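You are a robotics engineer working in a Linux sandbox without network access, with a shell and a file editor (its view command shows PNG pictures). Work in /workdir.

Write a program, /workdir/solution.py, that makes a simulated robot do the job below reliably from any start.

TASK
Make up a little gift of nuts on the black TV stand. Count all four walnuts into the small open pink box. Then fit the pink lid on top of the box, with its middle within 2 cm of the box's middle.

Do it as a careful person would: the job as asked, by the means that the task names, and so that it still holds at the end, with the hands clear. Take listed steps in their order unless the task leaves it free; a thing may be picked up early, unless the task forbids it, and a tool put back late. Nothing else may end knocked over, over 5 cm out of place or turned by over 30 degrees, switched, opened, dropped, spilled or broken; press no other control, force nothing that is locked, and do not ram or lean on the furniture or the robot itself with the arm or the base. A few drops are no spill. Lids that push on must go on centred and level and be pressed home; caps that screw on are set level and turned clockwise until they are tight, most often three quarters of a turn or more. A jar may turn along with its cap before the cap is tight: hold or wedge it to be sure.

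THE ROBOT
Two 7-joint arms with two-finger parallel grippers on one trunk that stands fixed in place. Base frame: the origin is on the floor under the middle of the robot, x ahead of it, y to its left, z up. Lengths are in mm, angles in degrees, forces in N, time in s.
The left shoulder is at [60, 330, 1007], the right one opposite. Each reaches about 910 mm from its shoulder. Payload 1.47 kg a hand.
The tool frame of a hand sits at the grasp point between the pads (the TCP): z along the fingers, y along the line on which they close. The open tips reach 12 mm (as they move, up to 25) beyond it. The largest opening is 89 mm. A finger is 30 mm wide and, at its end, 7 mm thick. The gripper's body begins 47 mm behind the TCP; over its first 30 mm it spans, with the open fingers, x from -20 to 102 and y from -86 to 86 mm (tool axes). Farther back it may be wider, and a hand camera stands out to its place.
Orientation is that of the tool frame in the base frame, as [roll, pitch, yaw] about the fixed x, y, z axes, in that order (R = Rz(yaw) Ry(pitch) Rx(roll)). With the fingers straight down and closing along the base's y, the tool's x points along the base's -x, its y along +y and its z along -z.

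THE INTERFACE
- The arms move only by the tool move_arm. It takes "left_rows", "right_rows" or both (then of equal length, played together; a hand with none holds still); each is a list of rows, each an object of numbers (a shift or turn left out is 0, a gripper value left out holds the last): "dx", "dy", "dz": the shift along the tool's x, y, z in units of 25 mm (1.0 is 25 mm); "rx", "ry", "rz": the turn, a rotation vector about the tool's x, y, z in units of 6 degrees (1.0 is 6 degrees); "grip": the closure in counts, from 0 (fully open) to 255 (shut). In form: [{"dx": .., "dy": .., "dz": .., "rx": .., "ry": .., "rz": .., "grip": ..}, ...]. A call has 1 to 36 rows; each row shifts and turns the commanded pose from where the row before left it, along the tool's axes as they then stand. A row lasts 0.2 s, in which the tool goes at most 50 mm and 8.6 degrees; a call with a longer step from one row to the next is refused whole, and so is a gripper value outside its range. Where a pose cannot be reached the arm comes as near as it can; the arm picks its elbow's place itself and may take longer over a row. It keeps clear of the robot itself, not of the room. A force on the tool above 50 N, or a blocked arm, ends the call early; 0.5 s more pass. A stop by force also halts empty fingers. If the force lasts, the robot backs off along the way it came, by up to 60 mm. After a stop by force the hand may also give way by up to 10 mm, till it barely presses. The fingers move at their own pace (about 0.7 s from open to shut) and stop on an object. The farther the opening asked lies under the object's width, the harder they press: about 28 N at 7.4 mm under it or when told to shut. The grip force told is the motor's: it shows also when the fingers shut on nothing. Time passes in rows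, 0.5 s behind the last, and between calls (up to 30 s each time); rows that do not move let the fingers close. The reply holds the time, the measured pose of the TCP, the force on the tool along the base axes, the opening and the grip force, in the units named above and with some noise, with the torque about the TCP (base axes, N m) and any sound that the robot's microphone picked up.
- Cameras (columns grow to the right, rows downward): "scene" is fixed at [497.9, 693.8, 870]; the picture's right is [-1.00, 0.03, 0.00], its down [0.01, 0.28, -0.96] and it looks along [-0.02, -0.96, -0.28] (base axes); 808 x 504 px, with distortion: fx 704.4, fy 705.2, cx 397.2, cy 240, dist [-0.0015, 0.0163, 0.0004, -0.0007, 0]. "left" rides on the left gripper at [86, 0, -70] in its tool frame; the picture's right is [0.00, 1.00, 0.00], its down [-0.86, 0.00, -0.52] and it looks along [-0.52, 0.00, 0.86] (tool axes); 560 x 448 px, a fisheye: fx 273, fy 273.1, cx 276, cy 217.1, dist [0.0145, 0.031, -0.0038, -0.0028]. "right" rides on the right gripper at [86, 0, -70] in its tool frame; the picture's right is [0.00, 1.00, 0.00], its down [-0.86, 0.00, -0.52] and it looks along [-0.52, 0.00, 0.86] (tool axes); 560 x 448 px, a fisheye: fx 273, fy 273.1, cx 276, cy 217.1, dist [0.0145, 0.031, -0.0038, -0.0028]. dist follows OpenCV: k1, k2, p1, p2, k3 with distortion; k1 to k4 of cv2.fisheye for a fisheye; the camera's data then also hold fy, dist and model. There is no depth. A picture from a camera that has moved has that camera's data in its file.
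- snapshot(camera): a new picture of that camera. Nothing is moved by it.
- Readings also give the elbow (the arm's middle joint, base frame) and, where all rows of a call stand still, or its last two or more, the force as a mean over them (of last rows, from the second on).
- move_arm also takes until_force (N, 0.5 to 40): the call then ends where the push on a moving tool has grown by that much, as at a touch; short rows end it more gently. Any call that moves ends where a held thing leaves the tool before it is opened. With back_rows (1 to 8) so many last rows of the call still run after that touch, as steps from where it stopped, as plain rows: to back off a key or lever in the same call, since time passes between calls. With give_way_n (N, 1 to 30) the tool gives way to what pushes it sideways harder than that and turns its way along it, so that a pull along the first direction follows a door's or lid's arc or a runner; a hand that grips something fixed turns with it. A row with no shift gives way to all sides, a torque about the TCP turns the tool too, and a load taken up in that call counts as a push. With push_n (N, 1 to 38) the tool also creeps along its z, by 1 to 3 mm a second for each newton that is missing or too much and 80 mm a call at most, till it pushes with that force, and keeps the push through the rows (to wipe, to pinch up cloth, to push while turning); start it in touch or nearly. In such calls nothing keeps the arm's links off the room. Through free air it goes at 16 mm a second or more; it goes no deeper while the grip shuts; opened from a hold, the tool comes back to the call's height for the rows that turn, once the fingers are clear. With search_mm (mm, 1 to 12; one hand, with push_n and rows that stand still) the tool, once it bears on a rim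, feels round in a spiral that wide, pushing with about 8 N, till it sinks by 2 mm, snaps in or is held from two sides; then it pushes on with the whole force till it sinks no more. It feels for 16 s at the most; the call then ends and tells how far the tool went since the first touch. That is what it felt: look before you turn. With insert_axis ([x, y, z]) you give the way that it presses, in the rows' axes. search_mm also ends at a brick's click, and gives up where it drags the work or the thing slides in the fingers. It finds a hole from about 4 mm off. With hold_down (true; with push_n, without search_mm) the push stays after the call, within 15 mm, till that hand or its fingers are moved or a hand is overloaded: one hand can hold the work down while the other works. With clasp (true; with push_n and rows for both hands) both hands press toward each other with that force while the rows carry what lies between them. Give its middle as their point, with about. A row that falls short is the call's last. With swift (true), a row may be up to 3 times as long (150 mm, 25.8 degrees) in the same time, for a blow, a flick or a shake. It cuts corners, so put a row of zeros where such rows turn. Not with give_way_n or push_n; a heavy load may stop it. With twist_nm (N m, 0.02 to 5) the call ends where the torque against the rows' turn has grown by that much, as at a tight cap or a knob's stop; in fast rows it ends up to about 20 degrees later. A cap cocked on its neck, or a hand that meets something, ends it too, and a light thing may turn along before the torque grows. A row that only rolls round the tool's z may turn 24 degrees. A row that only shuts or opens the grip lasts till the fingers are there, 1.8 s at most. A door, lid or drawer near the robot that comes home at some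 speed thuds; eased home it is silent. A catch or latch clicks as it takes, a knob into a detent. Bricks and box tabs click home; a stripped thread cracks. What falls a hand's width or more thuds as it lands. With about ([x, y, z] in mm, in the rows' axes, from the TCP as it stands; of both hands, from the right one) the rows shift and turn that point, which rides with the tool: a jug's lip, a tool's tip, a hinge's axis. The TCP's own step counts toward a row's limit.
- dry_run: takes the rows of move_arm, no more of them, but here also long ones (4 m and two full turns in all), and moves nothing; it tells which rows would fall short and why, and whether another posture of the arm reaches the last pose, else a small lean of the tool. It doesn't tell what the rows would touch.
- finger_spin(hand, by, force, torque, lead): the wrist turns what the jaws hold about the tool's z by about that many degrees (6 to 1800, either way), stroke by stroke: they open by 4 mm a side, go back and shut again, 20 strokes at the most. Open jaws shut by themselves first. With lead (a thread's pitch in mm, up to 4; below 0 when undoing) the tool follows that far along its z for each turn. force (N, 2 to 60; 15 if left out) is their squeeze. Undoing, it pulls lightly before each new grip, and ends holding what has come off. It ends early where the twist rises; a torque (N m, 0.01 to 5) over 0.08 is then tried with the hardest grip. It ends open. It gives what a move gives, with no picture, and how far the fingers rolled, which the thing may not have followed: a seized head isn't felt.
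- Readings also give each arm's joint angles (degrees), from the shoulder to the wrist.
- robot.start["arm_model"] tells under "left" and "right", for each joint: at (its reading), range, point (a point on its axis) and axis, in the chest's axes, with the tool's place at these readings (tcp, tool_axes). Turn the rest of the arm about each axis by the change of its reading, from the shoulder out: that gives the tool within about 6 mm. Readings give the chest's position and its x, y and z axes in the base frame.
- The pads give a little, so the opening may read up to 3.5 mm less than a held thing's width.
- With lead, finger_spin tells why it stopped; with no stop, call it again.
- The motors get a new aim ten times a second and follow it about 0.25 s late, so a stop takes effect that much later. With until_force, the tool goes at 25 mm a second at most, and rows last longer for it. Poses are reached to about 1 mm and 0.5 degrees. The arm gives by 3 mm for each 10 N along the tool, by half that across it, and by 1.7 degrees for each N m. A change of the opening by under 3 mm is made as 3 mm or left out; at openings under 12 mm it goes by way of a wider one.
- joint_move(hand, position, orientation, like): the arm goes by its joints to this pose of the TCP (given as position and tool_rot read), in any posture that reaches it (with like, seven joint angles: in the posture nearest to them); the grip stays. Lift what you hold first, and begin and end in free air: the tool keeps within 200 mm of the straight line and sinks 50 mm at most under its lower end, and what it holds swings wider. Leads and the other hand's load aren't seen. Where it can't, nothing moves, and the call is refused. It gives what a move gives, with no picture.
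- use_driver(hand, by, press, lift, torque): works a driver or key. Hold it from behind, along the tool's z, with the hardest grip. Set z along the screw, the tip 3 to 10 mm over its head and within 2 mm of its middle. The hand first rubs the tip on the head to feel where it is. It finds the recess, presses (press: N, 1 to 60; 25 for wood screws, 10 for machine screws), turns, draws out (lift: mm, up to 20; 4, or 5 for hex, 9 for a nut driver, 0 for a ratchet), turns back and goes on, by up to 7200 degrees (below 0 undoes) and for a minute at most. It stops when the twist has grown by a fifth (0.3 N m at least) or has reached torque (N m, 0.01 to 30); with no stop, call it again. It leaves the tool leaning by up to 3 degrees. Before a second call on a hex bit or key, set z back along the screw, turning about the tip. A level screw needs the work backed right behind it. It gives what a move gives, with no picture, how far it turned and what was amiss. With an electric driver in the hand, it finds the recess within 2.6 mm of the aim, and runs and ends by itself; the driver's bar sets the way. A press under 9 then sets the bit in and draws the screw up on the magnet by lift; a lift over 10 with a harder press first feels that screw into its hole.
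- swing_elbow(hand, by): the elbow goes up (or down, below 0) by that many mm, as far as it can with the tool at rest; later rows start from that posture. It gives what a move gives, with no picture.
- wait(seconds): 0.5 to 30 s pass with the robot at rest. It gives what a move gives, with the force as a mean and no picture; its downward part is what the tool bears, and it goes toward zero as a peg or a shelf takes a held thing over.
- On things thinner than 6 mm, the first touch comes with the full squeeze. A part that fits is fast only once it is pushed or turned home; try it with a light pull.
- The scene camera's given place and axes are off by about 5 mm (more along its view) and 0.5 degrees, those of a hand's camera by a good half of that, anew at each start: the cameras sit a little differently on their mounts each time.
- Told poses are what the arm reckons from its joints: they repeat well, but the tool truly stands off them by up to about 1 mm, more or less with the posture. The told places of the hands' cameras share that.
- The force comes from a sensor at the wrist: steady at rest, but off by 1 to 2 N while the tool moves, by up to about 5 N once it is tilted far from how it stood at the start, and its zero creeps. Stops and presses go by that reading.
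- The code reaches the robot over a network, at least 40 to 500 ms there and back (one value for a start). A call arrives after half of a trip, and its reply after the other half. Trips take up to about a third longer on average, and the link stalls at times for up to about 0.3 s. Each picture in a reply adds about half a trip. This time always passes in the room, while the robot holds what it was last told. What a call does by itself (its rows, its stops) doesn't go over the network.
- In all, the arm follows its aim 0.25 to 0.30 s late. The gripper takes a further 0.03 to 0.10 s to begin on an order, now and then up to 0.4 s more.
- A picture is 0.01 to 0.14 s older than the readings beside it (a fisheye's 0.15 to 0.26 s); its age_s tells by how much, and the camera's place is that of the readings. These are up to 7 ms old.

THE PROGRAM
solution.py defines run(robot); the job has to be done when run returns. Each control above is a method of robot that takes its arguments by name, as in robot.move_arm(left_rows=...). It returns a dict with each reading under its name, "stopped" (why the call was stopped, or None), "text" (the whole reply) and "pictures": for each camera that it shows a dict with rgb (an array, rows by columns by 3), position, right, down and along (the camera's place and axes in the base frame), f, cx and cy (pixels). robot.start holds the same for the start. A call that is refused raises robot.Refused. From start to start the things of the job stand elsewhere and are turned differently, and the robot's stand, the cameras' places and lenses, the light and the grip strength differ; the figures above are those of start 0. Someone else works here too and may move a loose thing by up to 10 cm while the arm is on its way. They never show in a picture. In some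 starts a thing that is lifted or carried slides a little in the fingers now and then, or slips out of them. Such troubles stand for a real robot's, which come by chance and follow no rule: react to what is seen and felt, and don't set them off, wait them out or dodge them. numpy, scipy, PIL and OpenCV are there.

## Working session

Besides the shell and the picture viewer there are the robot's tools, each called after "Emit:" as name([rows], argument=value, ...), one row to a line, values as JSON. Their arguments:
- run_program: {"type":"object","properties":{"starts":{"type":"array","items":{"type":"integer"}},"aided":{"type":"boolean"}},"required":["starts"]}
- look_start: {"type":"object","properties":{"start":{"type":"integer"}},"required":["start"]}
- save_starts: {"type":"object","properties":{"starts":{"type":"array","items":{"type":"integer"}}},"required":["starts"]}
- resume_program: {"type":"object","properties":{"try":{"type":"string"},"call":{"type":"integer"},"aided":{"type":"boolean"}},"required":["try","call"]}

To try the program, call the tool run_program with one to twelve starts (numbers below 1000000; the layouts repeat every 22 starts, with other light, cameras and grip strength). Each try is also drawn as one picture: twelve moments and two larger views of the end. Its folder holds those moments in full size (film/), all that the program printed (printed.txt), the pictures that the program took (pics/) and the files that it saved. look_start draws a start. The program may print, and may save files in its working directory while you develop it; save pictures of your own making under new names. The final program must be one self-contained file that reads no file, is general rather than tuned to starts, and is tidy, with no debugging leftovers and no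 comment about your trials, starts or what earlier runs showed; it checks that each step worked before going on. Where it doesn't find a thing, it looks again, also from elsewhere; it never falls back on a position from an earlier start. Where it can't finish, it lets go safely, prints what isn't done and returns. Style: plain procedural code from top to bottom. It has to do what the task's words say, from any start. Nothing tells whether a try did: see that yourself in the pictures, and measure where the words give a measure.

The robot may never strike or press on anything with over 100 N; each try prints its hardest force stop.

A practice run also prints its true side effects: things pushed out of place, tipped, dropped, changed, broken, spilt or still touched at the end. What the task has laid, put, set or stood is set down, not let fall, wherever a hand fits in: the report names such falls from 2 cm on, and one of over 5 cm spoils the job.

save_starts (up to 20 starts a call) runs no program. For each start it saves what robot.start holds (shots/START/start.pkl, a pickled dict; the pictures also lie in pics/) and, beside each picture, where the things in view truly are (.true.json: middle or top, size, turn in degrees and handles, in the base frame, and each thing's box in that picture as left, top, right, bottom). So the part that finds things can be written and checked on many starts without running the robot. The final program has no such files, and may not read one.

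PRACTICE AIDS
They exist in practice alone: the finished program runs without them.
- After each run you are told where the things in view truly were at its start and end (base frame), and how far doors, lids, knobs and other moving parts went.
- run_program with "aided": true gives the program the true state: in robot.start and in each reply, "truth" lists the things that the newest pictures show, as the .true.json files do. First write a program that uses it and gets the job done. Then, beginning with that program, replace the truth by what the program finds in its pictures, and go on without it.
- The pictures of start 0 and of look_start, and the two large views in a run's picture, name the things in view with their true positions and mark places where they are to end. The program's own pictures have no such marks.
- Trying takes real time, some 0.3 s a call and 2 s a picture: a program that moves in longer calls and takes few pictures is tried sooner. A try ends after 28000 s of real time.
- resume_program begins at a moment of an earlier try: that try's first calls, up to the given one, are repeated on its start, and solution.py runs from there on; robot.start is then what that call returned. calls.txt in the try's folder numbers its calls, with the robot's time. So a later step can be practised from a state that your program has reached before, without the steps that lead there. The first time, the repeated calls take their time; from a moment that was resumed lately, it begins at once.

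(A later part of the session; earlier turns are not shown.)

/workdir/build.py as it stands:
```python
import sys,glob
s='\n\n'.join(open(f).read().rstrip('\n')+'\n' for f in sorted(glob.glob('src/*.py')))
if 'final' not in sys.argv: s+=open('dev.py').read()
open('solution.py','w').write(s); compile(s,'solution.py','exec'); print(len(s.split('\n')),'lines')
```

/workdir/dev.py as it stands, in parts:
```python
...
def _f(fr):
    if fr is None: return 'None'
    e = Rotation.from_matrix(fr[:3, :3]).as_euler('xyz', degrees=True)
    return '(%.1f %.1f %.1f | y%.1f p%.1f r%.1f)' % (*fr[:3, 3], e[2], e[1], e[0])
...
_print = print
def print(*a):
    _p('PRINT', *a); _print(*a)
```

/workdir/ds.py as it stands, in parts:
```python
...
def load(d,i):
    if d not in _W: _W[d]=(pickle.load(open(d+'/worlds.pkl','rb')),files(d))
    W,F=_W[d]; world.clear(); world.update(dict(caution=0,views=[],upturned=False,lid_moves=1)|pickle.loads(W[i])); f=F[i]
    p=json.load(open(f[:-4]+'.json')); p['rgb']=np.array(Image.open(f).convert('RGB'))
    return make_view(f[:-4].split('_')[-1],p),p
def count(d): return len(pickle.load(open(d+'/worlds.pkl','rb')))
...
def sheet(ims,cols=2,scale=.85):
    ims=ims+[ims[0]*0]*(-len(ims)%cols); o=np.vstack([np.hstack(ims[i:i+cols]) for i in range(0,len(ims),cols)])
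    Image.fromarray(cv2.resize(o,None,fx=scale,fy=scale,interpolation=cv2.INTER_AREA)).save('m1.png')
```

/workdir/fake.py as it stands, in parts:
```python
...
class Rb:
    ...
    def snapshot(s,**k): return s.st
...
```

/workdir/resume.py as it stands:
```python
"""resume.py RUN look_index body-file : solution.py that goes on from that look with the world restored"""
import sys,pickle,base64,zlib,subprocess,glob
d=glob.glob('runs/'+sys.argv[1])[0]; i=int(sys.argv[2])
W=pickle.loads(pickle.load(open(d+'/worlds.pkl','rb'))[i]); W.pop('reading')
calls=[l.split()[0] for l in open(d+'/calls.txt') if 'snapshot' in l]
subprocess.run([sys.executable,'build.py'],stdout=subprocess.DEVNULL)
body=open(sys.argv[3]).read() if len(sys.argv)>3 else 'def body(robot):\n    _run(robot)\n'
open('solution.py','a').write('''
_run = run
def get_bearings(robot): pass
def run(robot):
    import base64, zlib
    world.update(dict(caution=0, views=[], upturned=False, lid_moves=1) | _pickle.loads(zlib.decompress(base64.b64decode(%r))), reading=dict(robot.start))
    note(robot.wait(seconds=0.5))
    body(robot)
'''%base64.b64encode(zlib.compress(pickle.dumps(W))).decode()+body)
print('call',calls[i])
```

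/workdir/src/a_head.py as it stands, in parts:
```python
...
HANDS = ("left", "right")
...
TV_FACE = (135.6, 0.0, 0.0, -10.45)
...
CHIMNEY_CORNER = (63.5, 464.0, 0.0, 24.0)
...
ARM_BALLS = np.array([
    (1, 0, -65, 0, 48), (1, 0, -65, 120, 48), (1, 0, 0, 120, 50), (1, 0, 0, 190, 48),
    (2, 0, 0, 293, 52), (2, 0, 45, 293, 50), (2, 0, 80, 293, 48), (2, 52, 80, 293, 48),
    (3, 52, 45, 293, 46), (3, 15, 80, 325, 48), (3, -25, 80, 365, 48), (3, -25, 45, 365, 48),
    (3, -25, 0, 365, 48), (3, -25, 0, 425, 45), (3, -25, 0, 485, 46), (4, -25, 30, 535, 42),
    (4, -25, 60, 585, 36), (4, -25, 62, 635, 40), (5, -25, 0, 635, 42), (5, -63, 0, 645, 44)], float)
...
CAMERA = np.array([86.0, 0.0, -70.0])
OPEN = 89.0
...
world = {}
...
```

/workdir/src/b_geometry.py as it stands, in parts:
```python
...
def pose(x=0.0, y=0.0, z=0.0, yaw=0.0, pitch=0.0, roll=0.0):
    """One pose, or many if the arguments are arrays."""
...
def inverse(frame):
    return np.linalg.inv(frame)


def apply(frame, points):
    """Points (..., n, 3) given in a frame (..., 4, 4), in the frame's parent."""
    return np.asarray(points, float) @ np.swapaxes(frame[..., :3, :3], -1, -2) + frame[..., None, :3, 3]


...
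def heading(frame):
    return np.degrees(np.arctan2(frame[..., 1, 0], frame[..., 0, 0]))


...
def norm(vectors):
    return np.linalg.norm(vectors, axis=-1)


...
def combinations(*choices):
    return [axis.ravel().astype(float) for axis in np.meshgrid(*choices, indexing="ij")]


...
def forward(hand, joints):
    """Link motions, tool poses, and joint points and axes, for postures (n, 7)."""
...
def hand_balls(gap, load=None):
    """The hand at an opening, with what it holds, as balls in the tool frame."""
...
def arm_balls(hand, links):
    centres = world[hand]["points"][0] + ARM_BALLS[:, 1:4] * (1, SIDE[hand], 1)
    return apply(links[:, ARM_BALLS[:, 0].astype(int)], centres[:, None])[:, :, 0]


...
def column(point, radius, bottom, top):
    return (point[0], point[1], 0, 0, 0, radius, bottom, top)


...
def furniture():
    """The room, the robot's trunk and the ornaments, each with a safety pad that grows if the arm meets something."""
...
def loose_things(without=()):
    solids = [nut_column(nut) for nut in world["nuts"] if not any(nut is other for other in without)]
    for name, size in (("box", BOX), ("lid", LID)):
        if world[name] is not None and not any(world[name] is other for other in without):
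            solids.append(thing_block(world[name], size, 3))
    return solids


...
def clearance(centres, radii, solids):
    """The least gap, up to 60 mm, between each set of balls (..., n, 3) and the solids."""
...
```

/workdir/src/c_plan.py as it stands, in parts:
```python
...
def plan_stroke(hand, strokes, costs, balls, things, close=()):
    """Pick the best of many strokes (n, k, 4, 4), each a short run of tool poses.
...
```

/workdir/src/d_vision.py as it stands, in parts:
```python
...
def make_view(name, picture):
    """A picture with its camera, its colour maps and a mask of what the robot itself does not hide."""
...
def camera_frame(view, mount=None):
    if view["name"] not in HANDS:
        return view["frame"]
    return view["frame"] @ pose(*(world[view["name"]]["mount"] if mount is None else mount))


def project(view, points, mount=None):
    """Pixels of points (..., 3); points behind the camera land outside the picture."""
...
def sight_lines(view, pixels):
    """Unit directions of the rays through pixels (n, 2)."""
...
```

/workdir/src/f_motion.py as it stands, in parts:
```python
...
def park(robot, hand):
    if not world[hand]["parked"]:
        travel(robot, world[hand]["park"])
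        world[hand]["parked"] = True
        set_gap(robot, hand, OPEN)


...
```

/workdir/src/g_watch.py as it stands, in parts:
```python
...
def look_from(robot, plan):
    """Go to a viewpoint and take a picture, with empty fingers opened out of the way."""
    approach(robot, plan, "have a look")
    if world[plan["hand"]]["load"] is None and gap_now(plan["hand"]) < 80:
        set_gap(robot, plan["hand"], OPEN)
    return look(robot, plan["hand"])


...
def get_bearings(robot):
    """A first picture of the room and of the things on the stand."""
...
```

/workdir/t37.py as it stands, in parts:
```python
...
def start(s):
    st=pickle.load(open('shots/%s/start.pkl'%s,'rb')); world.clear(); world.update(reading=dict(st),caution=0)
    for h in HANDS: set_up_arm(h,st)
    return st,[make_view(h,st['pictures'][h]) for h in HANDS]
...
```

```bash
cd /workdir && n=$(grep -n "stopped on its way" runs/032_start212/log.txt | head -1 | cut -d: -f1); sed -n "3p;$((n-22)),$((n+14))p" runs/032_start212/log.txt | cut -c1-260; grep -n "joint_move" runs/032_start212/calls.txt | head -0; head -5 runs/032_start212/calls.txt | cut -c1-200
```

```text
   0.0 = get_bearings stand (598.5 -5.5 0.0 | y21.2 p0.0 r0.0) bowl [ 812. -127.    0.] ball [ 702.3 -184.7  491. ] box (569.2 206.3 460.0 | y25.2 p0.0 r0.0) lid (687.5 301.4 460.0 | y75.0 p0.0 r0.0) tray (666.2 -5.1 460.0 | y120.0 p0.0 r0.0) nuts [637.6  43.3
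 143.2     = set_gap 0 -> 33.2 
 145.3     = move False  want [616.6 -38.3 586.9] at (616.7 -38.2 587.0 | y170.1 p24.7 r-179.8) F [-0.5, 0.5, -0.2] gap 33.2  
 145.3   > box_nut left
 145.3     > approach put a walnut into the box left cost 17 end (560.1 220.3 524.2 | y-65.0 p0.0 r170.0)
 145.3       = plan_route left legs 4 room 18 
 152.1     = look #17 (565.3 222.8 590.3 | y-65.1 p0.0 r170.1) 
 152.1     = track box True (568.0 209.7 460.0 | y24.9 p-0.0 r0.0) 
 156.7     = move True 3 want [560.3 220.3 524.2] at (560.0 220.0 526.9 | y-65.1 p0.0 r170.2) F [0.4, -0.2, 0.8] gap 33.2 stopped in row 18 (left hand): the force on the tool changed by as much as was asked; the  
 157.6     = move False  want [560.  220.  528.4] at (560.4 220.0 527.8 | y-65.1 p0.0 r170.1) F [0.3, -0.2, 0.4] gap 33.2  
 158.7     = look #18 (560.5 220.0 527.8 | y-65.1 p0.0 r170.1) 
 158.7     = track box True (567.5 209.8 460.0 | y24.7 p-0.0 r0.0) 
 159.9     = set_gap 39 -> 38.8 
 161.7     = move False  want [565.5 222.8 590.2] at (564.9 223.3 589.0 | y-65.1 p-0.1 r169.6) F [0.2, -0.1, 0.5] gap 38.8  
 163.0     = set_gap 16 -> 16.0 
 164.1   = look #19 (565.0 223.4 589.4 | y-65.1 p-0.1 r169.6) 
 164.1   = track box True (565.9 209.2 460.0 | y25.7 p-0.0 r0.0) 
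 164.1   = track lid True (698.5 301.0 460.0 | y75.1 p-0.0 r0.0) 
 164.1   = track_nuts [715.1 -50.  487.4] inbox 1 
 164.1 > shift_next_nut 
 164.1     > calibrate right
 164.1       > approach have a look right cost 10 end (529.9 209.2 606.3 | y0.0 p-30.0 r180.0)
 164.1         = plan_route left legs 4 room 23 
 172.2       ! approach Trouble('the left arm was stopped on its way: stopped (left hand): the force on the tool passed its limit at 60 N (the readings are from after the stop); the commanded pose is now the measured one')
 172.2     ! calibrate Trouble('the left arm was stopped on its way: stopped (left hand): the force on the tool passed its limit at 60 N (the readings are from after the stop); the commanded pose is now the measured one')
 172.2 ! shift_next_nut Trouble('the left arm was stopped on its way: stopped (left hand): the force on the tool passed its limit at 60 N (the readings are from after the stop); the commanded pose is now the measured one')
 172.2 PRINT Setback: the left arm was stopped on its way: stopped (left hand): the force on the tool passed its limit at 60 N (the readings are from after the stop); the commanded pose is now the measured one.
 172.2 > shift_next_nut 
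 172.2     > calibrate right
 172.2       > approach have a look right cost 10 end (529.9 209.2 606.3 | y0.0 p-30.0 r180.0)
 172.2         = plan_route left legs 1 room 32 
 175.2         = set_gap 89 -> 88.8 
 175.2         = plan_route right legs 4 room 52 
 184.4       = look #20 (529.8 208.9 606.7 | y0.0 p-29.9 r-179.9) 
 184.4       = track box True (567.0 209.4 460.0 | y25.8 p-0.0 r0.0) 
 184.4       = track lid True (694.5 304.1 460.0 | y75.3 p-0.0 r0.0) 
 184.4       > approach have a look right cost 23 end (563.1 202.7 632.4 | y-120.0 p15.0 r-180.0)
 184.4         = plan_route right legs 1 room 51 
1 6.2 s joint_move
2 8.4 s joint_move
3 10.3 s joint_move
4 12.1 s joint_move
5 12.9 s move_arm
```

View /workdir/runs/032_start212/film.png

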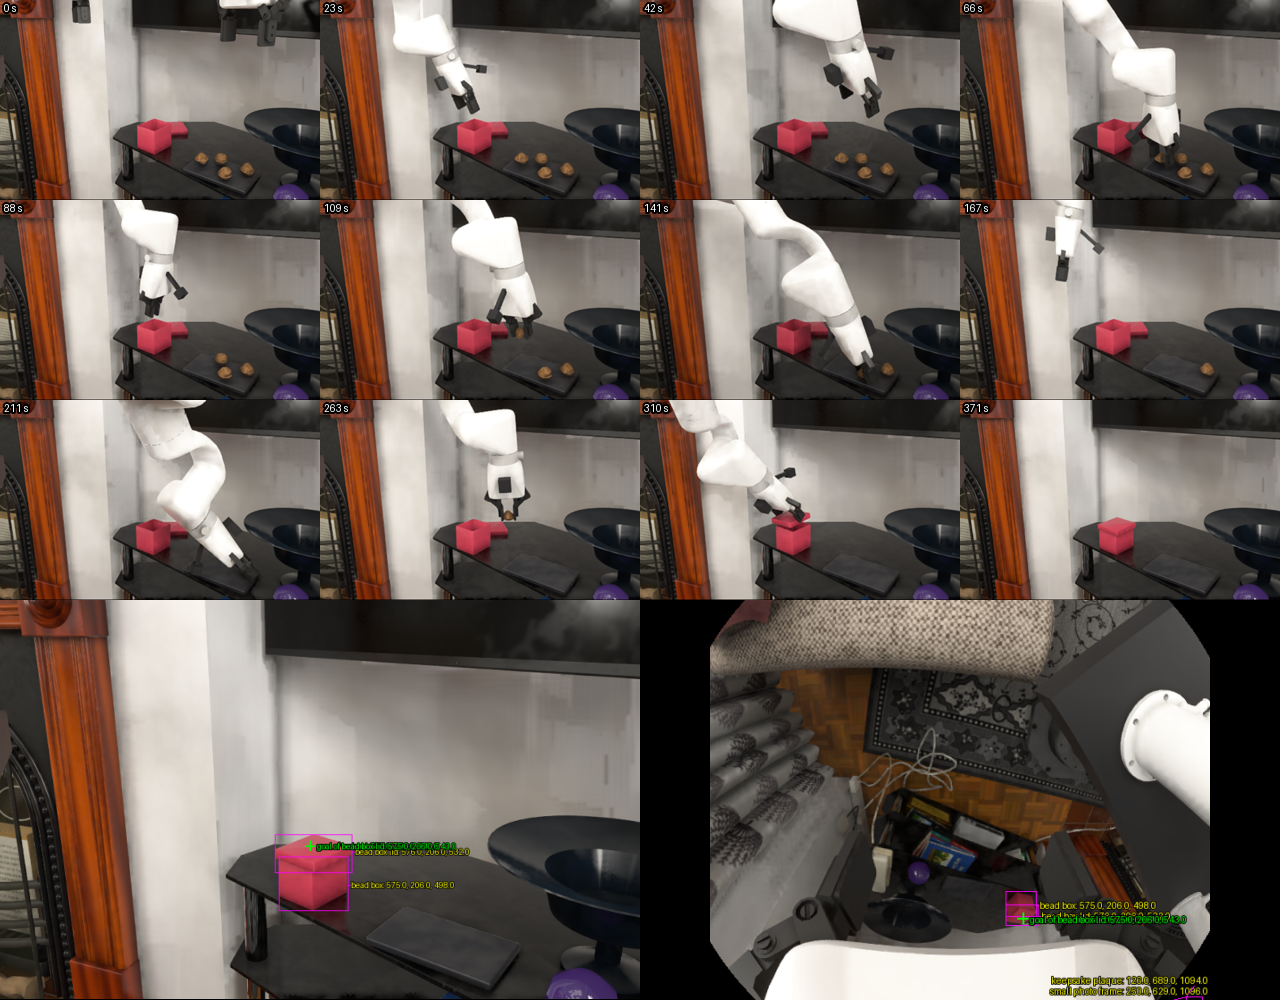

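```bash
cd /workdir && awk '$2>162 && $2<177' runs/032_start212/calls.txt | cut -c1-200; cat > body2.py <<'E'
def body(robot):
    r = robot.start
    _print({k: v for k, v in r.items() if k.startswith('left') or k in ('stopped',)})
    _print(r['text'][-600:])
    robot.snapshot(camera='scene'); robot.snapshot(camera='left'); robot.snapshot(camera='right')
    _print('park', world['left']['park']['joints'], _f(world['left']['park']['poses'][0]), 'stand', _f(world['stand']))
E
python resume.py 032_start212 19 body2.py
```

```text
112 163.0 s move_arm
113 164.1 s wait
114 164.2 s snapshot
115 167.3 s joint_move
116 168.9 s joint_move
117 170.8 s joint_move
118 172.2 s joint_move
119 173.7 s joint_move
120 175.2 s move_arm
call 114
```

Emit:
resume_program(try="032_start212", call=118)

```text
start 212: the program ran to its end; ended at 174 s after 4 calls; force stops 1, the hardest at 60 N; side effects: none; picture: runs/033_start212/film.png
truly, at the start (base frame, mm): walnut middle [714.0, -49.0, 487.0], turned -135.0 degrees; bead box middle [570.0, 211.0, 498.0], turned -154.0 degrees; walnut middle [651.0, -42.0, 487.0], turned -135.0 degrees; walnut middle [686.0, 21.0, 487.0], turned -135.0 degrees; walnut middle [639.0, 45.0, 487.0], turned 19.0 degrees; bead box lid middle [687.0, 304.0, 468.0], turned 75.0 degrees; glass paperweight middle [710.0, -186.0, 491.0], turned -69.0 degrees; pedestal bowl middle [818.0, -129.0, 537.0], turned -69.0 degrees; tablet case middle [669.0, -4.0, 466.0], turned -61.0 degrees; old telephone handset middle [799.0, -275.0, 504.0], turned -57.0 degrees; slim telephone middle [799.0, -275.0, 475.0], turned -57.0 degrees
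truly, at the end (base frame, mm): walnut middle [714.0, -49.0, 487.0], turned -135.0 degrees; bead box middle [566.0, 210.0, 498.0], turned -154.0 degrees; walnut middle [556.0, 186.0, 482.0], turned 34.0 degrees; walnut middle [586.0, 204.0, 479.0], turned 53.0 degrees; bead box lid middle [687.0, 304.0, 468.0], turned 75.0 degrees; small photo frame middle [250.0, 629.0, 1096.0], turned -45.0 degrees; keepsake plaque middle [126.0, 689.0, 1094.0], turned -49.0 degrees
truly, parts that move: disc tray slides from 0 (shut) to 135 (open) mm: 0 at the start, 0 to 0 on the way, 0 at the end
{'stopped': 'stopped (left hand): the force on the tool passed its limit at 60 N (the readings are from after the stop); the commanded pose is now the measured one', 'left_position': [281.0, 345.8, 909.1], 'left_tool_rot': [-178.2, 0.6, 106.6], 'left_wrist_force': [0.2, -0.3, 0.3], 'left_torque': [0.05, 0.02, 0.0], 'left_finger_gap': 16.0, 'left_finger_force': 0.1, 'left_joint angles': [-0.7, -49.9, -4.2, 165.4, -2.4, 66.1, 104.3], 'left_elbow': [-129.9, 332.1, 1236.0]}
236.0]
right_position: [270.0, -490.0, 920.2]
right_tool_rot: [180.0, 0.0, -132.2]
right_wrist_force: [-0.1, -0.2, -0.3]
right_torque: [0.03, -0.03, -0.02]
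right_finger_gap: 88.8
right_finger_force: 0.1
right_joint angles: [-31.9, -40.5, -5.2, 159.2, -3.8, 61.2, 98.3]
right_elbow: [-70.2, -254.9, 1264.1]
chest position: [-0.0, 0.1, 1007.1]
chest axes: [[1.0, 0.0, 0.0], [0.0, 1.0, 0.0001], [0.0, -0.0001, 1.0]]
stops so far: 1, the hardest at 60 N
stopped (left hand): the force on the tool passed its limit at 60 N (the readings are from after the stop); the commanded pose is now the measured one
park [ -7.8 -55.   -2.8 166.1  -2.5  68.8 114.8] (270.0 370.0 920.0 | y123.3 p0.0 r180.0) stand (598.5 -1.5 0.0 | y21.2 p0.0 r0.0)
```

```bash
cd /workdir && ls runs/033_start212/pics runs/033_start212/film; python - <<'E'
from PIL import Image
import glob
F=sorted(glob.glob('runs/033_start212/pics/*.png'))[-3:]
ims=[Image.open(f).convert('RGB') for f in F]; print(F)
W=sum(i.width for i in ims); o=Image.new('RGB',(W,504)); x=0
for i in ims: o.paste(i,(x,0)); x+=i.width
o.save('m1.png')
E
python - <<'E'
import os; os.chdir('/workdir')
from ds import *
load('runs/032_start212',19)
j=np.array([[-0.7,-49.9,-4.2,165.4,-2.4,66.1,104.3],world['left']['park']['joints']])
links,tool,_,_=forward('left',j)
S=furniture()
for k in range(2):
    hb=hand_balls(16); c=apply(tool[k],hb[:,:3]); ab=arm_balls('left',links)[k]
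    print('hand',[round(float(clearance(c,hb[:,3],[s]))) for s in S[:7]],'shoulder',clearance(c,hb[:,3],[column(world['left']['points'][0],110,740,1110)]))
    print('arm',[round(float(clearance(ab,ARM_BALLS[:,4],[s]))) for s in S[:7]])
    D=norm(c[:,None]-ab[None])-hb[:,3:]-ARM_BALLS[:,4]; D=D[:,:8]; i=np.unravel_index(D.argmin(),D.shape); print('self',D.min(),hb[i[0]],ARM_BALLS[i[1]])
    print('camera',apply(tool[k],[CAMERA]), 'back',apply(tool[k],[(-49,0,-100)]))
print(world['left']['points'][0])
E
grep -h "get_bearings" -c runs/032*/log.txt | head -1; python - <<'E'
import os; os.chdir('/workdir')
from ds import *
for d in sorted(glob.glob('runs/029*')+glob.glob('runs/032*')):
    W=pickle.loads(pickle.load(open(d+'/worlds.pkl','rb'))[0])
    print(d[5:],*[(W[h]['park']['poses'][0][:3,3],round(heading(W[h]['park']['poses'][0])),W[h]['park']['joints'][[1,3]]) for h in HANDS])
E
```

```text
runs/033_start212/film:
00_0s.png
01_12s.png
02_30s.png
03_42s.png
04_60s.png
05_71s.png
06_88s.png
07_102s.png
08_126s.png
09_141s.png
10_167s.png
11_174s.png

runs/033_start212/pics:
146_scene.json
146_scene.png
147_left.json
147_left.png
148_right.json
148_right.png
['runs/033_start212/pics/146_scene.png', 'runs/033_start212/pics/147_left.png', 'runs/033_start212/pics/148_right.png']
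hand [60, 60, 35, 60, 60, 60, 60] shoulder 47.1544189453125
arm [60, 60, 60, 60, 60, 60, 60]
self 127.04008289867133 [  0.  -58.3 -47.9   9. ] [  1.   0. -65.   0.  48.]
camera [[258.  429.7 978.3]] back [[ 297.5  300.9 1009.7]]
hand [60, 60, 42, 60, 60, 60, 60] shoulder 42.40974426269531
arm [60, 60, 60, 60, 60, 60, 60]
self 116.17089492366503 [  0.  -58.3 -47.9   9. ] [  1.   0. -65.   0.  48.]
camera [[222.8 441.9 990. ]] back [[ 296.9  329.  1020. ]]
[  60.   330.2 1007.1]
1
029_start200 (array([310., 250., 920.]), 145, array([-43.6, 158.9])) (array([ 270., -490.,  920.]), -137, array([-40.4, 159.1]))
029_start201 (array([270., 370., 920.]), 145, array([-55. , 166.1])) (array([ 270., -490.,  920.]), -128, array([-40.5, 159.1]))
029_start202 (array([270., 370., 920.]), 149, array([-54.9, 166. ])) (array([ 270., -490.,  920.]), -128, array([-40.3, 159.1]))
029_start203 (array([310., 250., 920.]), 145, array([-43.6, 158.9])) (array([ 270., -490.,  920.]), -136, array([-40.5, 159.1]))
029_start204 (array([270., 370., 920.]), 123, array([-54.9, 166.1])) (array([ 270., -490.,  920.]), -132, array([-40.4, 159.1]))
029_start205 (array([310., 250., 920.]), 145, array([-43.5, 158.9])) (array([ 270., -490.,  920.]), -136, array([-40.4, 159.1]))
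029_start206 (array([270., 490., 920.]), 114, array([-40.4, 159.1])) (array([ 270., -430.,  920.]), -150, array([-49.2, 163.6]))
029_start207 (array([310., 310., 920.]), 146, array([-47.3, 160.5])) (array([ 270., -490.,  920.]), -132, array([-40.5, 159.1]))
029_start208 (array([270., 490., 920.]), 113, array([-40.4, 159.2])) (array([ 270., -430.,  920.]), -150, array([-49.2, 163.6]))
029_start209 (array([270., 370., 920.]), 138, array([-54.9, 166.1])) (array([ 270., -490.,  920.]), -127, array([-40.4, 159.1]))
029_start210 (array([310., 310., 920.]), 146, array([-47.3, 160.5])) (array([ 270., -490.,  920.]), -131, array([-40.4, 159.1]))
029_start211 (array([270., 370., 920.]), 144, array([-55. , 166.1])) (array([ 270., -490.,  920.]), -128, array([-40.5, 159.1]))
032_start212 (array([270., 370., 920.]), 123, array([-55. , 166.1])) (array([ 270., -490.,  920.]), -132, array([-40.5, 159.1]))
032_start213 (array([310., 250., 920.]), 145, array([-43.6, 158.9])) (array([ 270., -490.,  920.]), -136, array([-40.5, 159.1]))
032_start214 (array([310., 250., 920.]), 145, array([-48.4, 158.1])) (array([ 270., -490.,  920.]), -136, array([-40.5, 159.2]))
032_start215 (array([310., 250., 920.]), 147, array([-44.1, 158.8])) (array([ 270., -490.,  920.]), -131, array([-40.5, 159.1]))
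032_start216 (array([310., 250., 920.]), 146, array([-44.1, 158.8])) (array([ 270., -490.,  920.]), -132, array([-40.5, 159.1]))
032_start217 (array([310., 250., 920.]), 146, array([-46.4, 158.4])) (array([ 270., -490.,  920.]), -132, array([-40.4, 159.1]))
032_start218 (array([310., 250., 920.]), 147, array([-44.1, 158.8])) (array([ 270., -490.,  920.]), -131, array([-40.4, 159.1]))
032_start219 (array([270., 490., 920.]), 109, array([-40.4, 159.1])) (array([ 270., -430.,  920.]), -179, array([-53.1, 162.9]))
032_start220 (array([270., 490., 920.]), 113, array([-40.4, 159.2])) (array([ 270., -430.,  920.]), -150, array([-49.2, 163.6]))
032_start221 (array([310., 250., 920.]), 145, array([-43.6, 158.9])) (array([ 270., -490.,  920.]), -136, array([-40.5, 159.1]))
032_start228 (array([270., 490., 920.]), 113, array([-40.4, 159.1])) (array([ 270., -430.,  920.]), -150, array([-49.1, 163.6]))
032_start231 (array([310., 310., 920.]), 141, array([-44., 161.])) (array([ 270., -490.,  920.]), -127, array([-40.4, 159.1]))
```

View /workdir/m1.png

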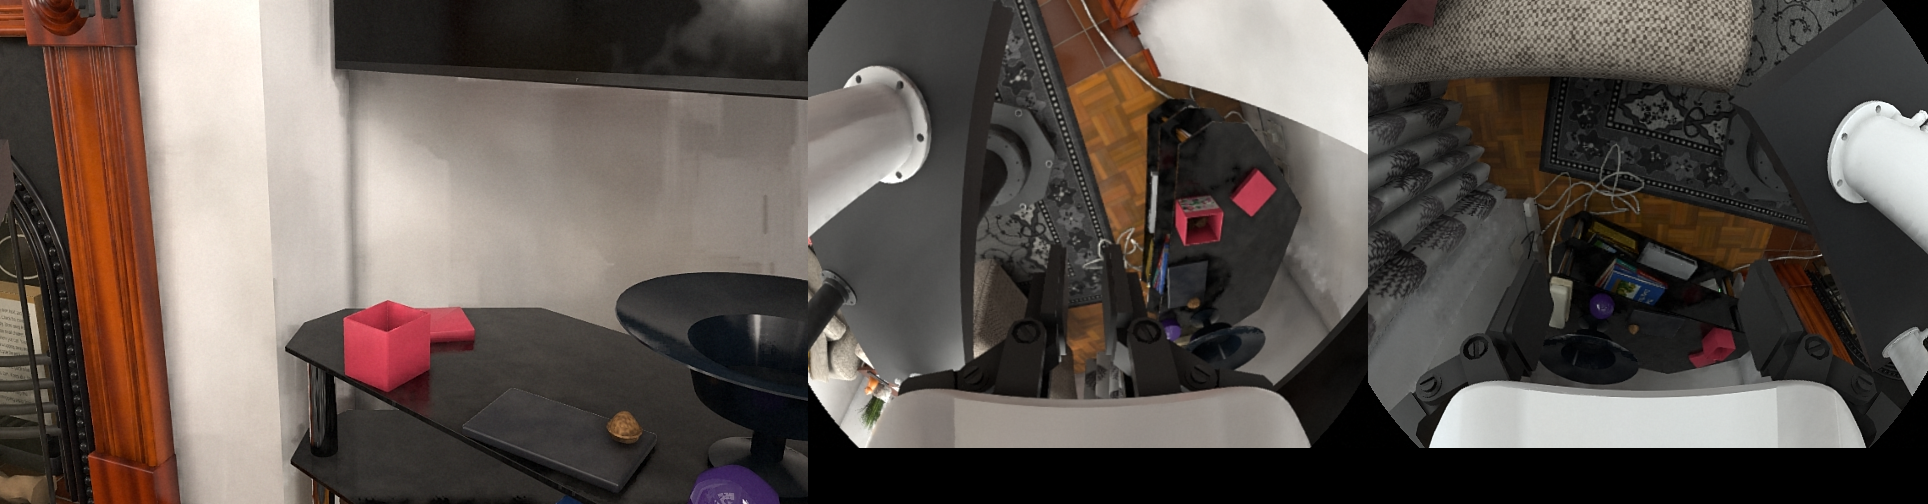

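Emit:
resume_program(try="032_start212", call=117)

```text
start 212: the program ran to its end; ended at 172 s after 4 calls; force stops 0; side effects: none; picture: runs/034_start212/film.png
truly, at the start (base frame, mm): walnut middle [714.0, -49.0, 487.0], turned -135.0 degrees; bead box middle [570.0, 211.0, 498.0], turned -154.0 degrees; walnut middle [651.0, -42.0, 487.0], turned -135.0 degrees; walnut middle [686.0, 21.0, 487.0], turned -135.0 degrees; walnut middle [639.0, 45.0, 487.0], turned 19.0 degrees; bead box lid middle [687.0, 304.0, 468.0], turned 75.0 degrees; glass paperweight middle [710.0, -186.0, 491.0], turned -69.0 degrees; pedestal bowl middle [818.0, -129.0, 537.0], turned -69.0 degrees; tablet case middle [669.0, -4.0, 466.0], turned -61.0 degrees; old telephone handset middle [799.0, -275.0, 504.0], turned -57.0 degrees; slim telephone middle [799.0, -275.0, 475.0], turned -57.0 degrees
truly, at the end (base frame, mm): walnut middle [714.0, -49.0, 487.0], turned -135.0 degrees; bead box middle [566.0, 210.0, 498.0], turned -154.0 degrees; walnut middle [556.0, 186.0, 482.0], turned 34.0 degrees; walnut middle [586.0, 204.0, 479.0], turned 53.0 degrees; bead box lid middle [687.0, 304.0, 468.0], turned 75.0 degrees; small photo frame middle [250.0, 629.0, 1096.0], turned -45.0 degrees
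truly, parts that move: disc tray slides from 0 (shut) to 135 (open) mm: 0 at the start, 0 to 0 on the way, 0 at the end
{'stopped': None, 'left_position': [292.7, 298.5, 883.1], 'left_tool_rot': [-174.0, 0.9, 74.1], 'left_wrist_force': [0.5, -0.5, 0.2], 'left_torque': [0.07, 0.06, 0.0], 'left_finger_gap': 16.0, 'left_finger_force': 0.1, 'left_joint angles': [12.9, -38.3, -5.3, 163.2, -3.5, 61.1, 84.8], 'left_elbow': [-75.9, 366.1, 1269.0]}
e: [0.5, -0.5, 0.2]
left_torque: [0.07, 0.06, 0.0]
left_finger_gap: 16.0
left_finger_force: 0.1
left_joint angles: [12.9, -38.3, -5.3, 163.2, -3.5, 61.1, 84.8]
left_elbow: [-75.9, 366.1, 1269.0]
right_position: [269.9, -490.0, 920.2]
right_tool_rot: [180.0, 0.0, -132.3]
right_wrist_force: [-0.2, -0.3, -0.3]
right_torque: [0.04, -0.03, -0.02]
right_finger_gap: 88.8
right_finger_force: 0.1
right_joint angles: [-31.9, -40.5, -5.2, 159.2, -3.8, 61.2, 98.3]
right_elbow: [-70.2, -254.9, 1264.1]
chest position: [-0.0, 0.2, 1007.1]
chest axes: [[1.0, 0.0001, 0.0], [-0.0001, 1.0, 0.0], [0.0, 0.0, 1.0]]
park [ -7.8 -55.   -2.8 166.1  -2.5  68.8 114.8] (270.0 370.0 920.0 | y123.3 p0.0 r180.0) stand (598.5 -1.5 0.0 | y21.2 p0.0 r0.0)
```

```bash
cd /workdir && cat > t40.py <<'E'
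from ds import *
import os
# scene pictures whose camera sees the mantel, with the model's blocks drawn in
ims=[]
for s in sorted(os.listdir('shots'),key=int):
    st=pickle.load(open('shots/%s/start.pkl'%s,'rb'))
    if int(s)>21: break
    world.clear()
    class R: start=st
    get_bearings(R); ch=world['stand']@pose(*CHIMNEY_CORNER)
    for cam in ('scene','left','right'):
        v=make_view(cam,st['pictures'][cam]); q=project(v,apply(ch,[(-105,125,1030)]))[0]; h,w=v['free'].shape
        if 0<q[0]<w and -60<q[1]<h: print(s,cam,q.round(), apply(inverse(ch),[v['frame'][:3,3]])[0])
E
python t40.py
```

```text
2 scene [ 80. -33.] [-1142.8  -432.8  1103.7]
5 scene [227.  11.] [-1080.4  -923.1   917.5]
14 scene [292. -38.] [-230.2  782.3  971.9]
17 scene [190. -13.] [-1148.4  -625.5  1050.1]
20 scene [222.   9.] [-1178.8  -714.8   905.9]
```

```bash
cd /workdir && cat > body3.py <<'E'
def body(robot):
    world['caution'] = 25
    ch = world['stand'] @ pose(*CHIMNEY_CORNER)
    target = apply(ch, [(-120, 150, 1000)])[0]
    park(robot, 'right')
    for spot in ((380, 60, 800), (420, -40, 950), (330, 100, 1000), (480, 120, 700)):
        d = target - np.array(spot); yaw0 = np.degrees(np.arctan2(d[1], d[0])) + 180
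        yaw, tilt, dx, dy = combinations(yaw0 + np.array([0, -20, 20]), (55, 70, 85), (0, -40, 40), (0, -40, 40))
        tools = pose(spot[0] + dx, spot[1] + dy, spot[2], yaw, tilt, 180)
        plan = plan_stroke('left', tools[:, None], np.abs(yaw - yaw0) + np.abs(tilt - 70) + np.abs(dx) + np.abs(dy), hand_balls(OPEN), loose_things())
        if plan is None:
            _print('no plan', spot); continue
        try:
            look_from(robot, plan)
        except Trouble as t:
            _print(t)
E
python resume.py 032_start212 19 body3.py; cat > t41.py <<'E'
from ds import *
ims=[]
for s in ('5','20','14','17'):
    st=pickle.load(open('shots/%s/start.pkl'%s,'rb')); world.clear()
    class R: start=st
    get_bearings(R); ch=world['stand']@pose(*CHIMNEY_CORNER)
    v=make_view('scene',st['pictures']['scene']); im=np.array(st['pictures']['scene']['rgb']).copy()
    P=np.vstack([np.linspace((-105,125,0),(-105,125,1030),60),np.linspace((0,0,0),(0,0,1300),60),np.linspace((0,125,1030),(-105,125,1030),10),np.linspace((-105,125,1030),(-105,600,1030),30)])
    for q in project(v,apply(ch,P)): cv2.circle(im,tuple(q.astype(int).tolist()),1,(0,255,0),-1)
    ims.append(im[:300,:640])
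sheet(ims,2,1)
E
python t41.py
```

```text
call 114
```

View /workdir/m1.png

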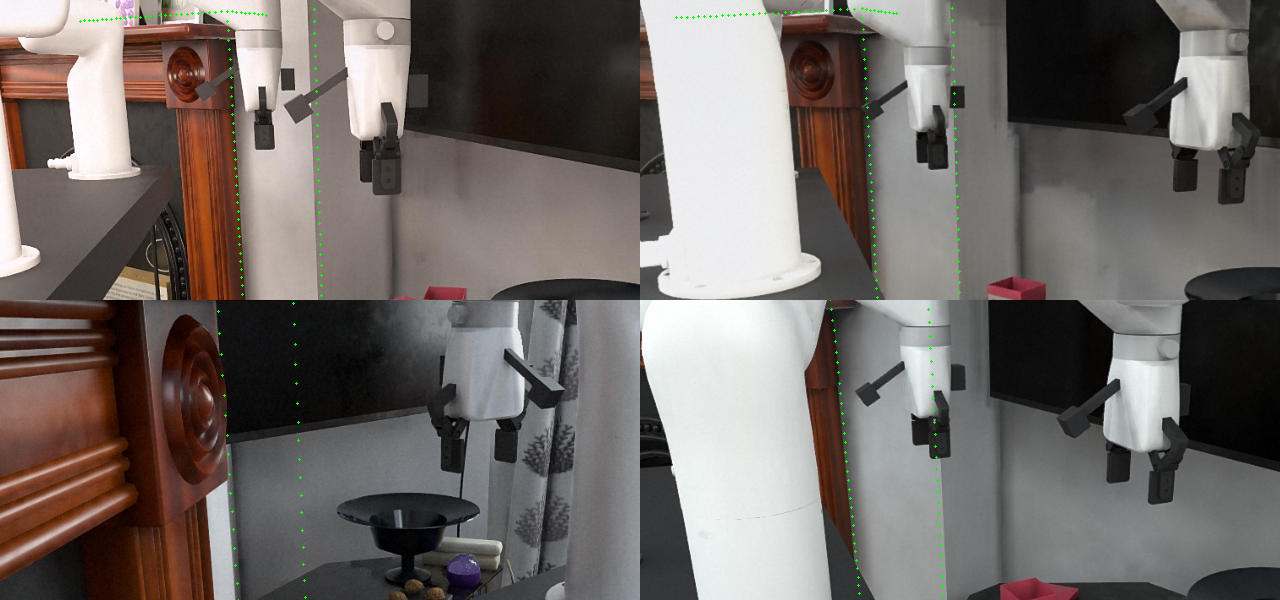

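Emit:
resume_program(try="032_start212", call=114)

```text
start 212: the program ran to its end; ended at 185 s after 18 calls; force stops 0; side effects: none; picture: runs/035_start212/film.png
truly, at the start (base frame, mm): walnut middle [714.0, -49.0, 487.0], turned -135.0 degrees; bead box middle [570.0, 211.0, 498.0], turned -154.0 degrees; walnut middle [651.0, -42.0, 487.0], turned -135.0 degrees; walnut middle [686.0, 21.0, 487.0], turned -135.0 degrees; walnut middle [639.0, 45.0, 487.0], turned 19.0 degrees; bead box lid middle [687.0, 304.0, 468.0], turned 75.0 degrees; glass paperweight middle [710.0, -186.0, 491.0], turned -69.0 degrees; pedestal bowl middle [818.0, -129.0, 537.0], turned -69.0 degrees; tablet case middle [669.0, -4.0, 466.0], turned -61.0 degrees; old telephone handset middle [799.0, -275.0, 504.0], turned -57.0 degrees; slim telephone middle [799.0, -275.0, 475.0], turned -57.0 degrees
truly, at the end (base frame, mm): walnut middle [714.0, -49.0, 487.0], turned -135.0 degrees; bead box middle [566.0, 210.0, 498.0], turned -154.0 degrees; walnut middle [548.0, 219.0, 479.0], turned -107.0 degrees; bead box lid middle [687.0, 304.0, 468.0], turned 75.0 degrees; tablet case middle [669.0, -4.0, 466.0], turned -61.0 degrees; glass paperweight middle [710.0, -186.0, 491.0], turned -69.0 degrees
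truly, parts that move: disc tray slides from 0 (shut) to 135 (open) mm: 0 at the start, 0 to 0 on the way, 0 at the end
```

```bash
cd /workdir && grep "look #\|no plan" runs/035_start212/log.txt runs/035_start212/printed.txt | cut -c1-140; cat > t42.py <<'E'
from ds import *
d='runs/035_start212'; ims=[]
for i in range(count(d)):
    v,p=load(d,i); ch=world['stand']@pose(*CHIMNEY_CORNER); im=(255*(p['rgb']/255.)**.8).astype(np.uint8).copy()
    X,Y,Z0,Z1=map(float,sys.argv[1:5])
    P=np.vstack([np.linspace((X,Y,z),e+(z,),30) for z in (Z0,Z1) for e in ((0,Y),(X,700))]+[np.linspace((0,0,400),(0,0,1300),40)])
    for q in project(v,apply(ch,P)): cv2.circle(im,tuple(q.round().astype(int).tolist()),0,(0,255,0),-1)
    print(i,apply(inverse(ch),[v['frame'][:3,3]])[0])
    ims.append(im)
sheet(ims,2,1.5)
E
python t42.py -105 125 1030 1030
```

```text
runs/035_start212/log.txt: 173.5 = look #0 (379.6 59.6 799.8 | y-79.2 p70.1 r179.9) 
runs/035_start212/log.txt: 176.8 = look #1 (420.3 -39.6 949.1 | y-97.0 p55.1 r179.7) 
runs/035_start212/log.txt: 180.5 = look #2 (330.6 99.8 1000.0 | y-85.8 p69.9 r179.6) 
runs/035_start212/log.txt: 184.5 = look #3 (480.2 119.7 699.5 | y-62.6 p55.1 r-179.6) 
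0 [-129.2 -301.3  659.1]
1 [-411.7 -278.5  743.5]
2 [-483.9 -364.4  919.3]
3 [-426.6 -208.9  943.7]
```

View /workdir/m1.png

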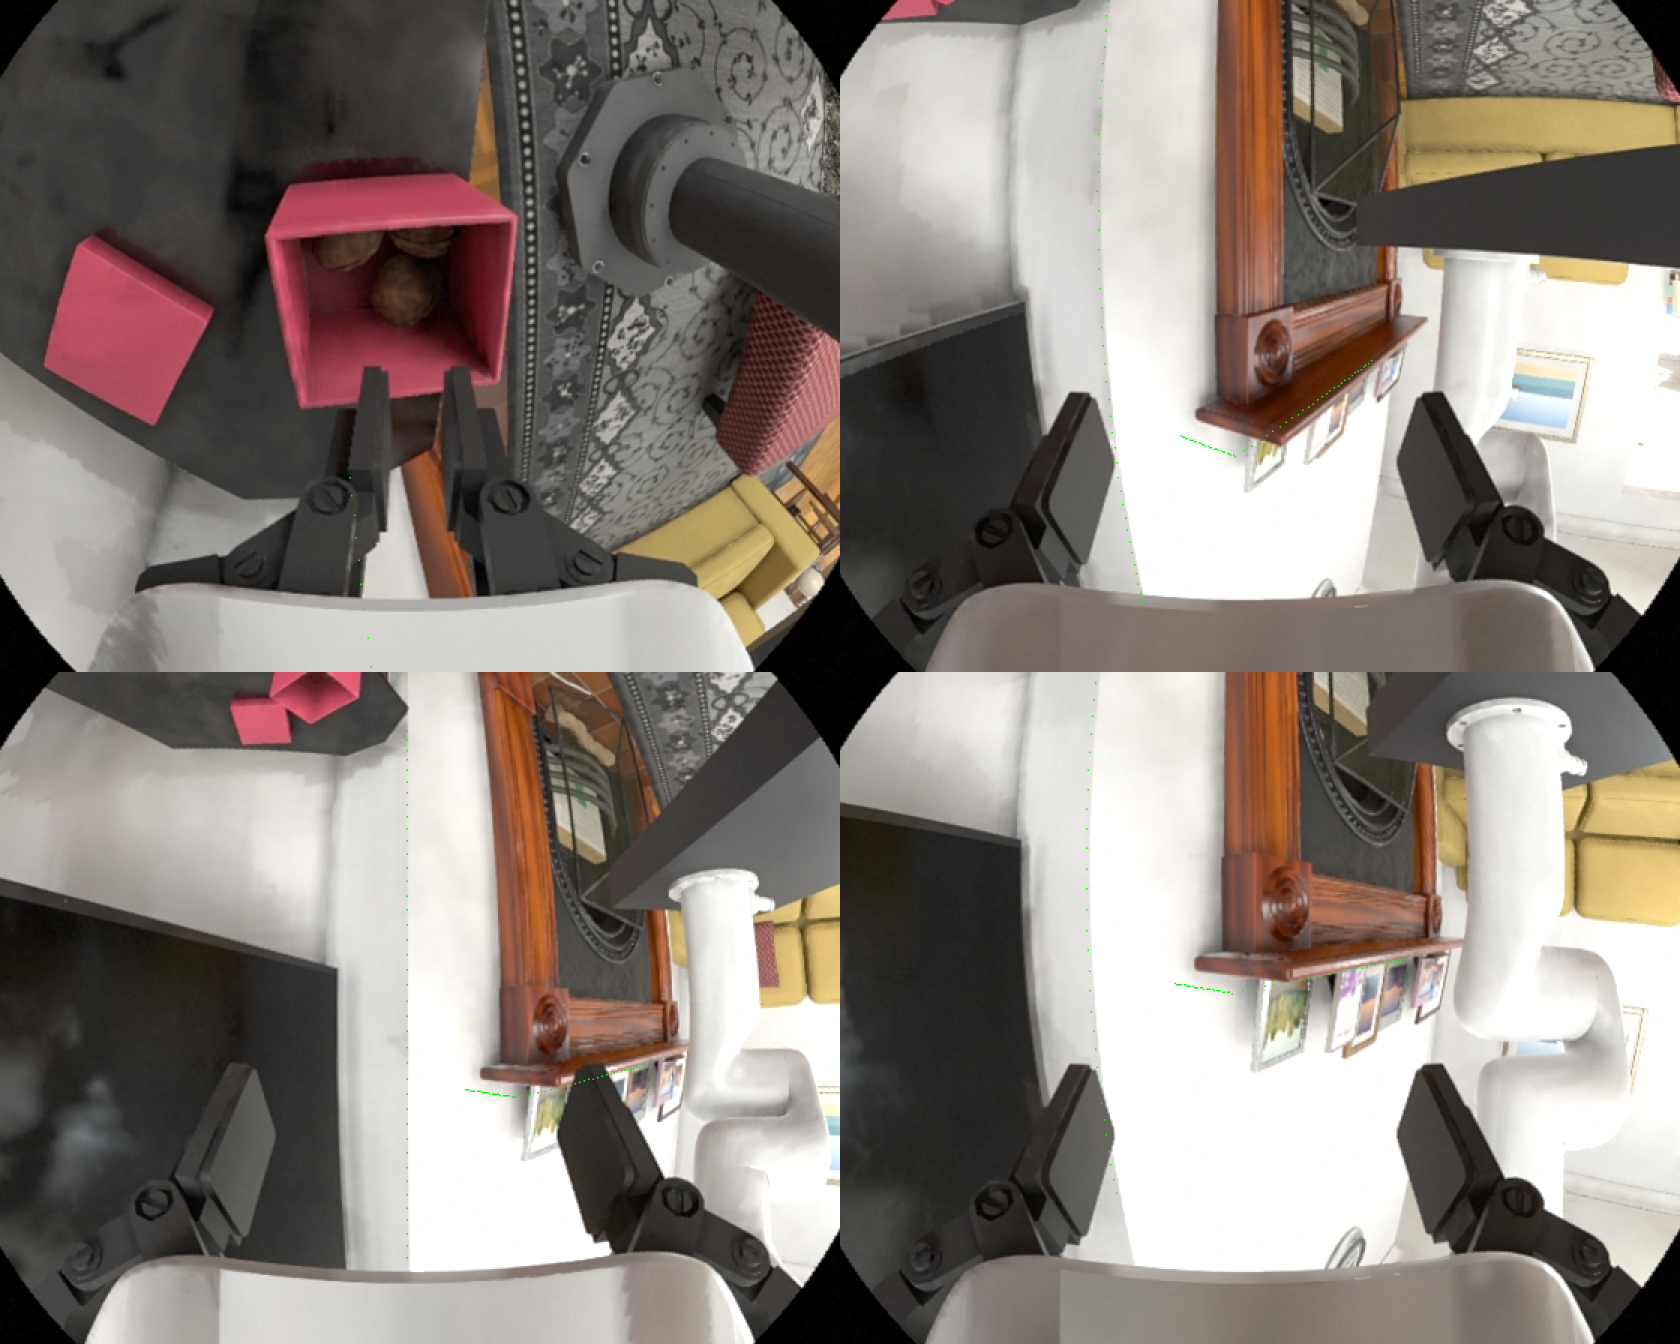

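```bash
cd /workdir && cat > t43.py <<'E'
from ds import *
d='runs/035_start212'
off={1:(840,0),2:(0,672),3:(840,672)}
pts={'front top':{1:(1281,444),2:(559,1085),3:(1289,979)},'front bottom':{1:(1281,432),2:(559,1073),3:(1289,963)},'wall top':{1:(1197,417),2:(481,1078),3:(1196,968)},
'block front low':{1:(1251,317),2:(532,988),3:(1262,855)},'block wall low':{1:(1217,314),2:(500,987),3:(1223,857)},'frame top':{1:(1246,490),2:(524,1160),3:(1253,1071)},'frame top2':{1:(1279,466),3:(1300,1055)},'tv corner':{1:(1025,303),2:(337,968),3:(1021,839)}}
for k,P in pts.items():
    A=[];b=[]
    for i,q in P.items():
        v,p=load(d,i); ray=sight_lines(v,(np.array(q)-off[i])/1.5)[0]; M=np.eye(3)-np.outer(ray,ray); A.append(M); b.append(M@camera_frame(v)[:3,3])
    A=np.vstack(A); b=np.concatenate(b); x=np.linalg.lstsq(A,b,rcond=None)[0]
    ch=world['stand']@pose(*CHIMNEY_CORNER); tv=world['stand']@pose(*TV_FACE)
    print(k,apply(inverse(ch),[x])[0],'res',np.abs(A@x-b).max().round(1),'tv frame',apply(inverse(tv),[x])[0])
j=np.linspace([12.9,-38.3,-5.3,163.2,-3.5,61.1,84.8],[-7.8,-55,-2.8,166.1,-2.5,68.8,114.8],7)
for t in forward('left',j)[1]: print(apply(inverse(ch)@t,[(92,0,-80),(70,0,-96),(52,0,-110)]).round().tolist())
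E
python t43.py
```

```text
front top [-156.6  165.6 1013.4] res 1.4 tv frame [-377.9  491.2 1013.4]
front bottom [-155.4  166.7  995.5] res 1.4 tv frame [-377.6  492.8  995.5]
wall top [   4.1  168.2 1015. ] res 0.7 tv frame [-246.9  584.2 1015. ]
block front low [-54.2 240.1 856.2] res 1.5 tv frame [-335.6  610.5  856.2]
block wall low [  1.  219.2 853.9] res 1.5 tv frame [-278.2  624.5  853.9]
frame top [ -45.8  233.9 1172.6] res 1.3 tv frame [-325.1  610.3 1172.6]
frame top2 [ -43.   358.1 1182.1] res 2.2 tv frame [-393.1  714.2 1182.1]
tv corner [177.6 -21.1 819.2] res 1.7 tv frame [  3.4 526.3 819.2]
[[-164.0, 68.0, 961.0], [-182.0, 56.0, 978.0], [-197.0, 46.0, 992.0]]
[[-164.0, 91.0, 969.0], [-180.0, 76.0, 985.0], [-194.0, 65.0, 999.0]]
[[-166.0, 112.0, 977.0], [-181.0, 96.0, 993.0], [-193.0, 83.0, 1007.0]]
[[-170.0, 133.0, 984.0], [-183.0, 115.0, 999.0], [-193.0, 100.0, 1013.0]]
[[-177.0, 153.0, 990.0], [-187.0, 133.0, 1006.0], [-195.0, 117.0, 1020.0]]
[[-185.0, 171.0, 995.0], [-193.0, 150.0, 1011.0], [-199.0, 133.0, 1025.0]]
[[-195.0, 187.0, 1000.0], [-200.0, 165.0, 1016.0], [-204.0, 148.0, 1030.0]]
```

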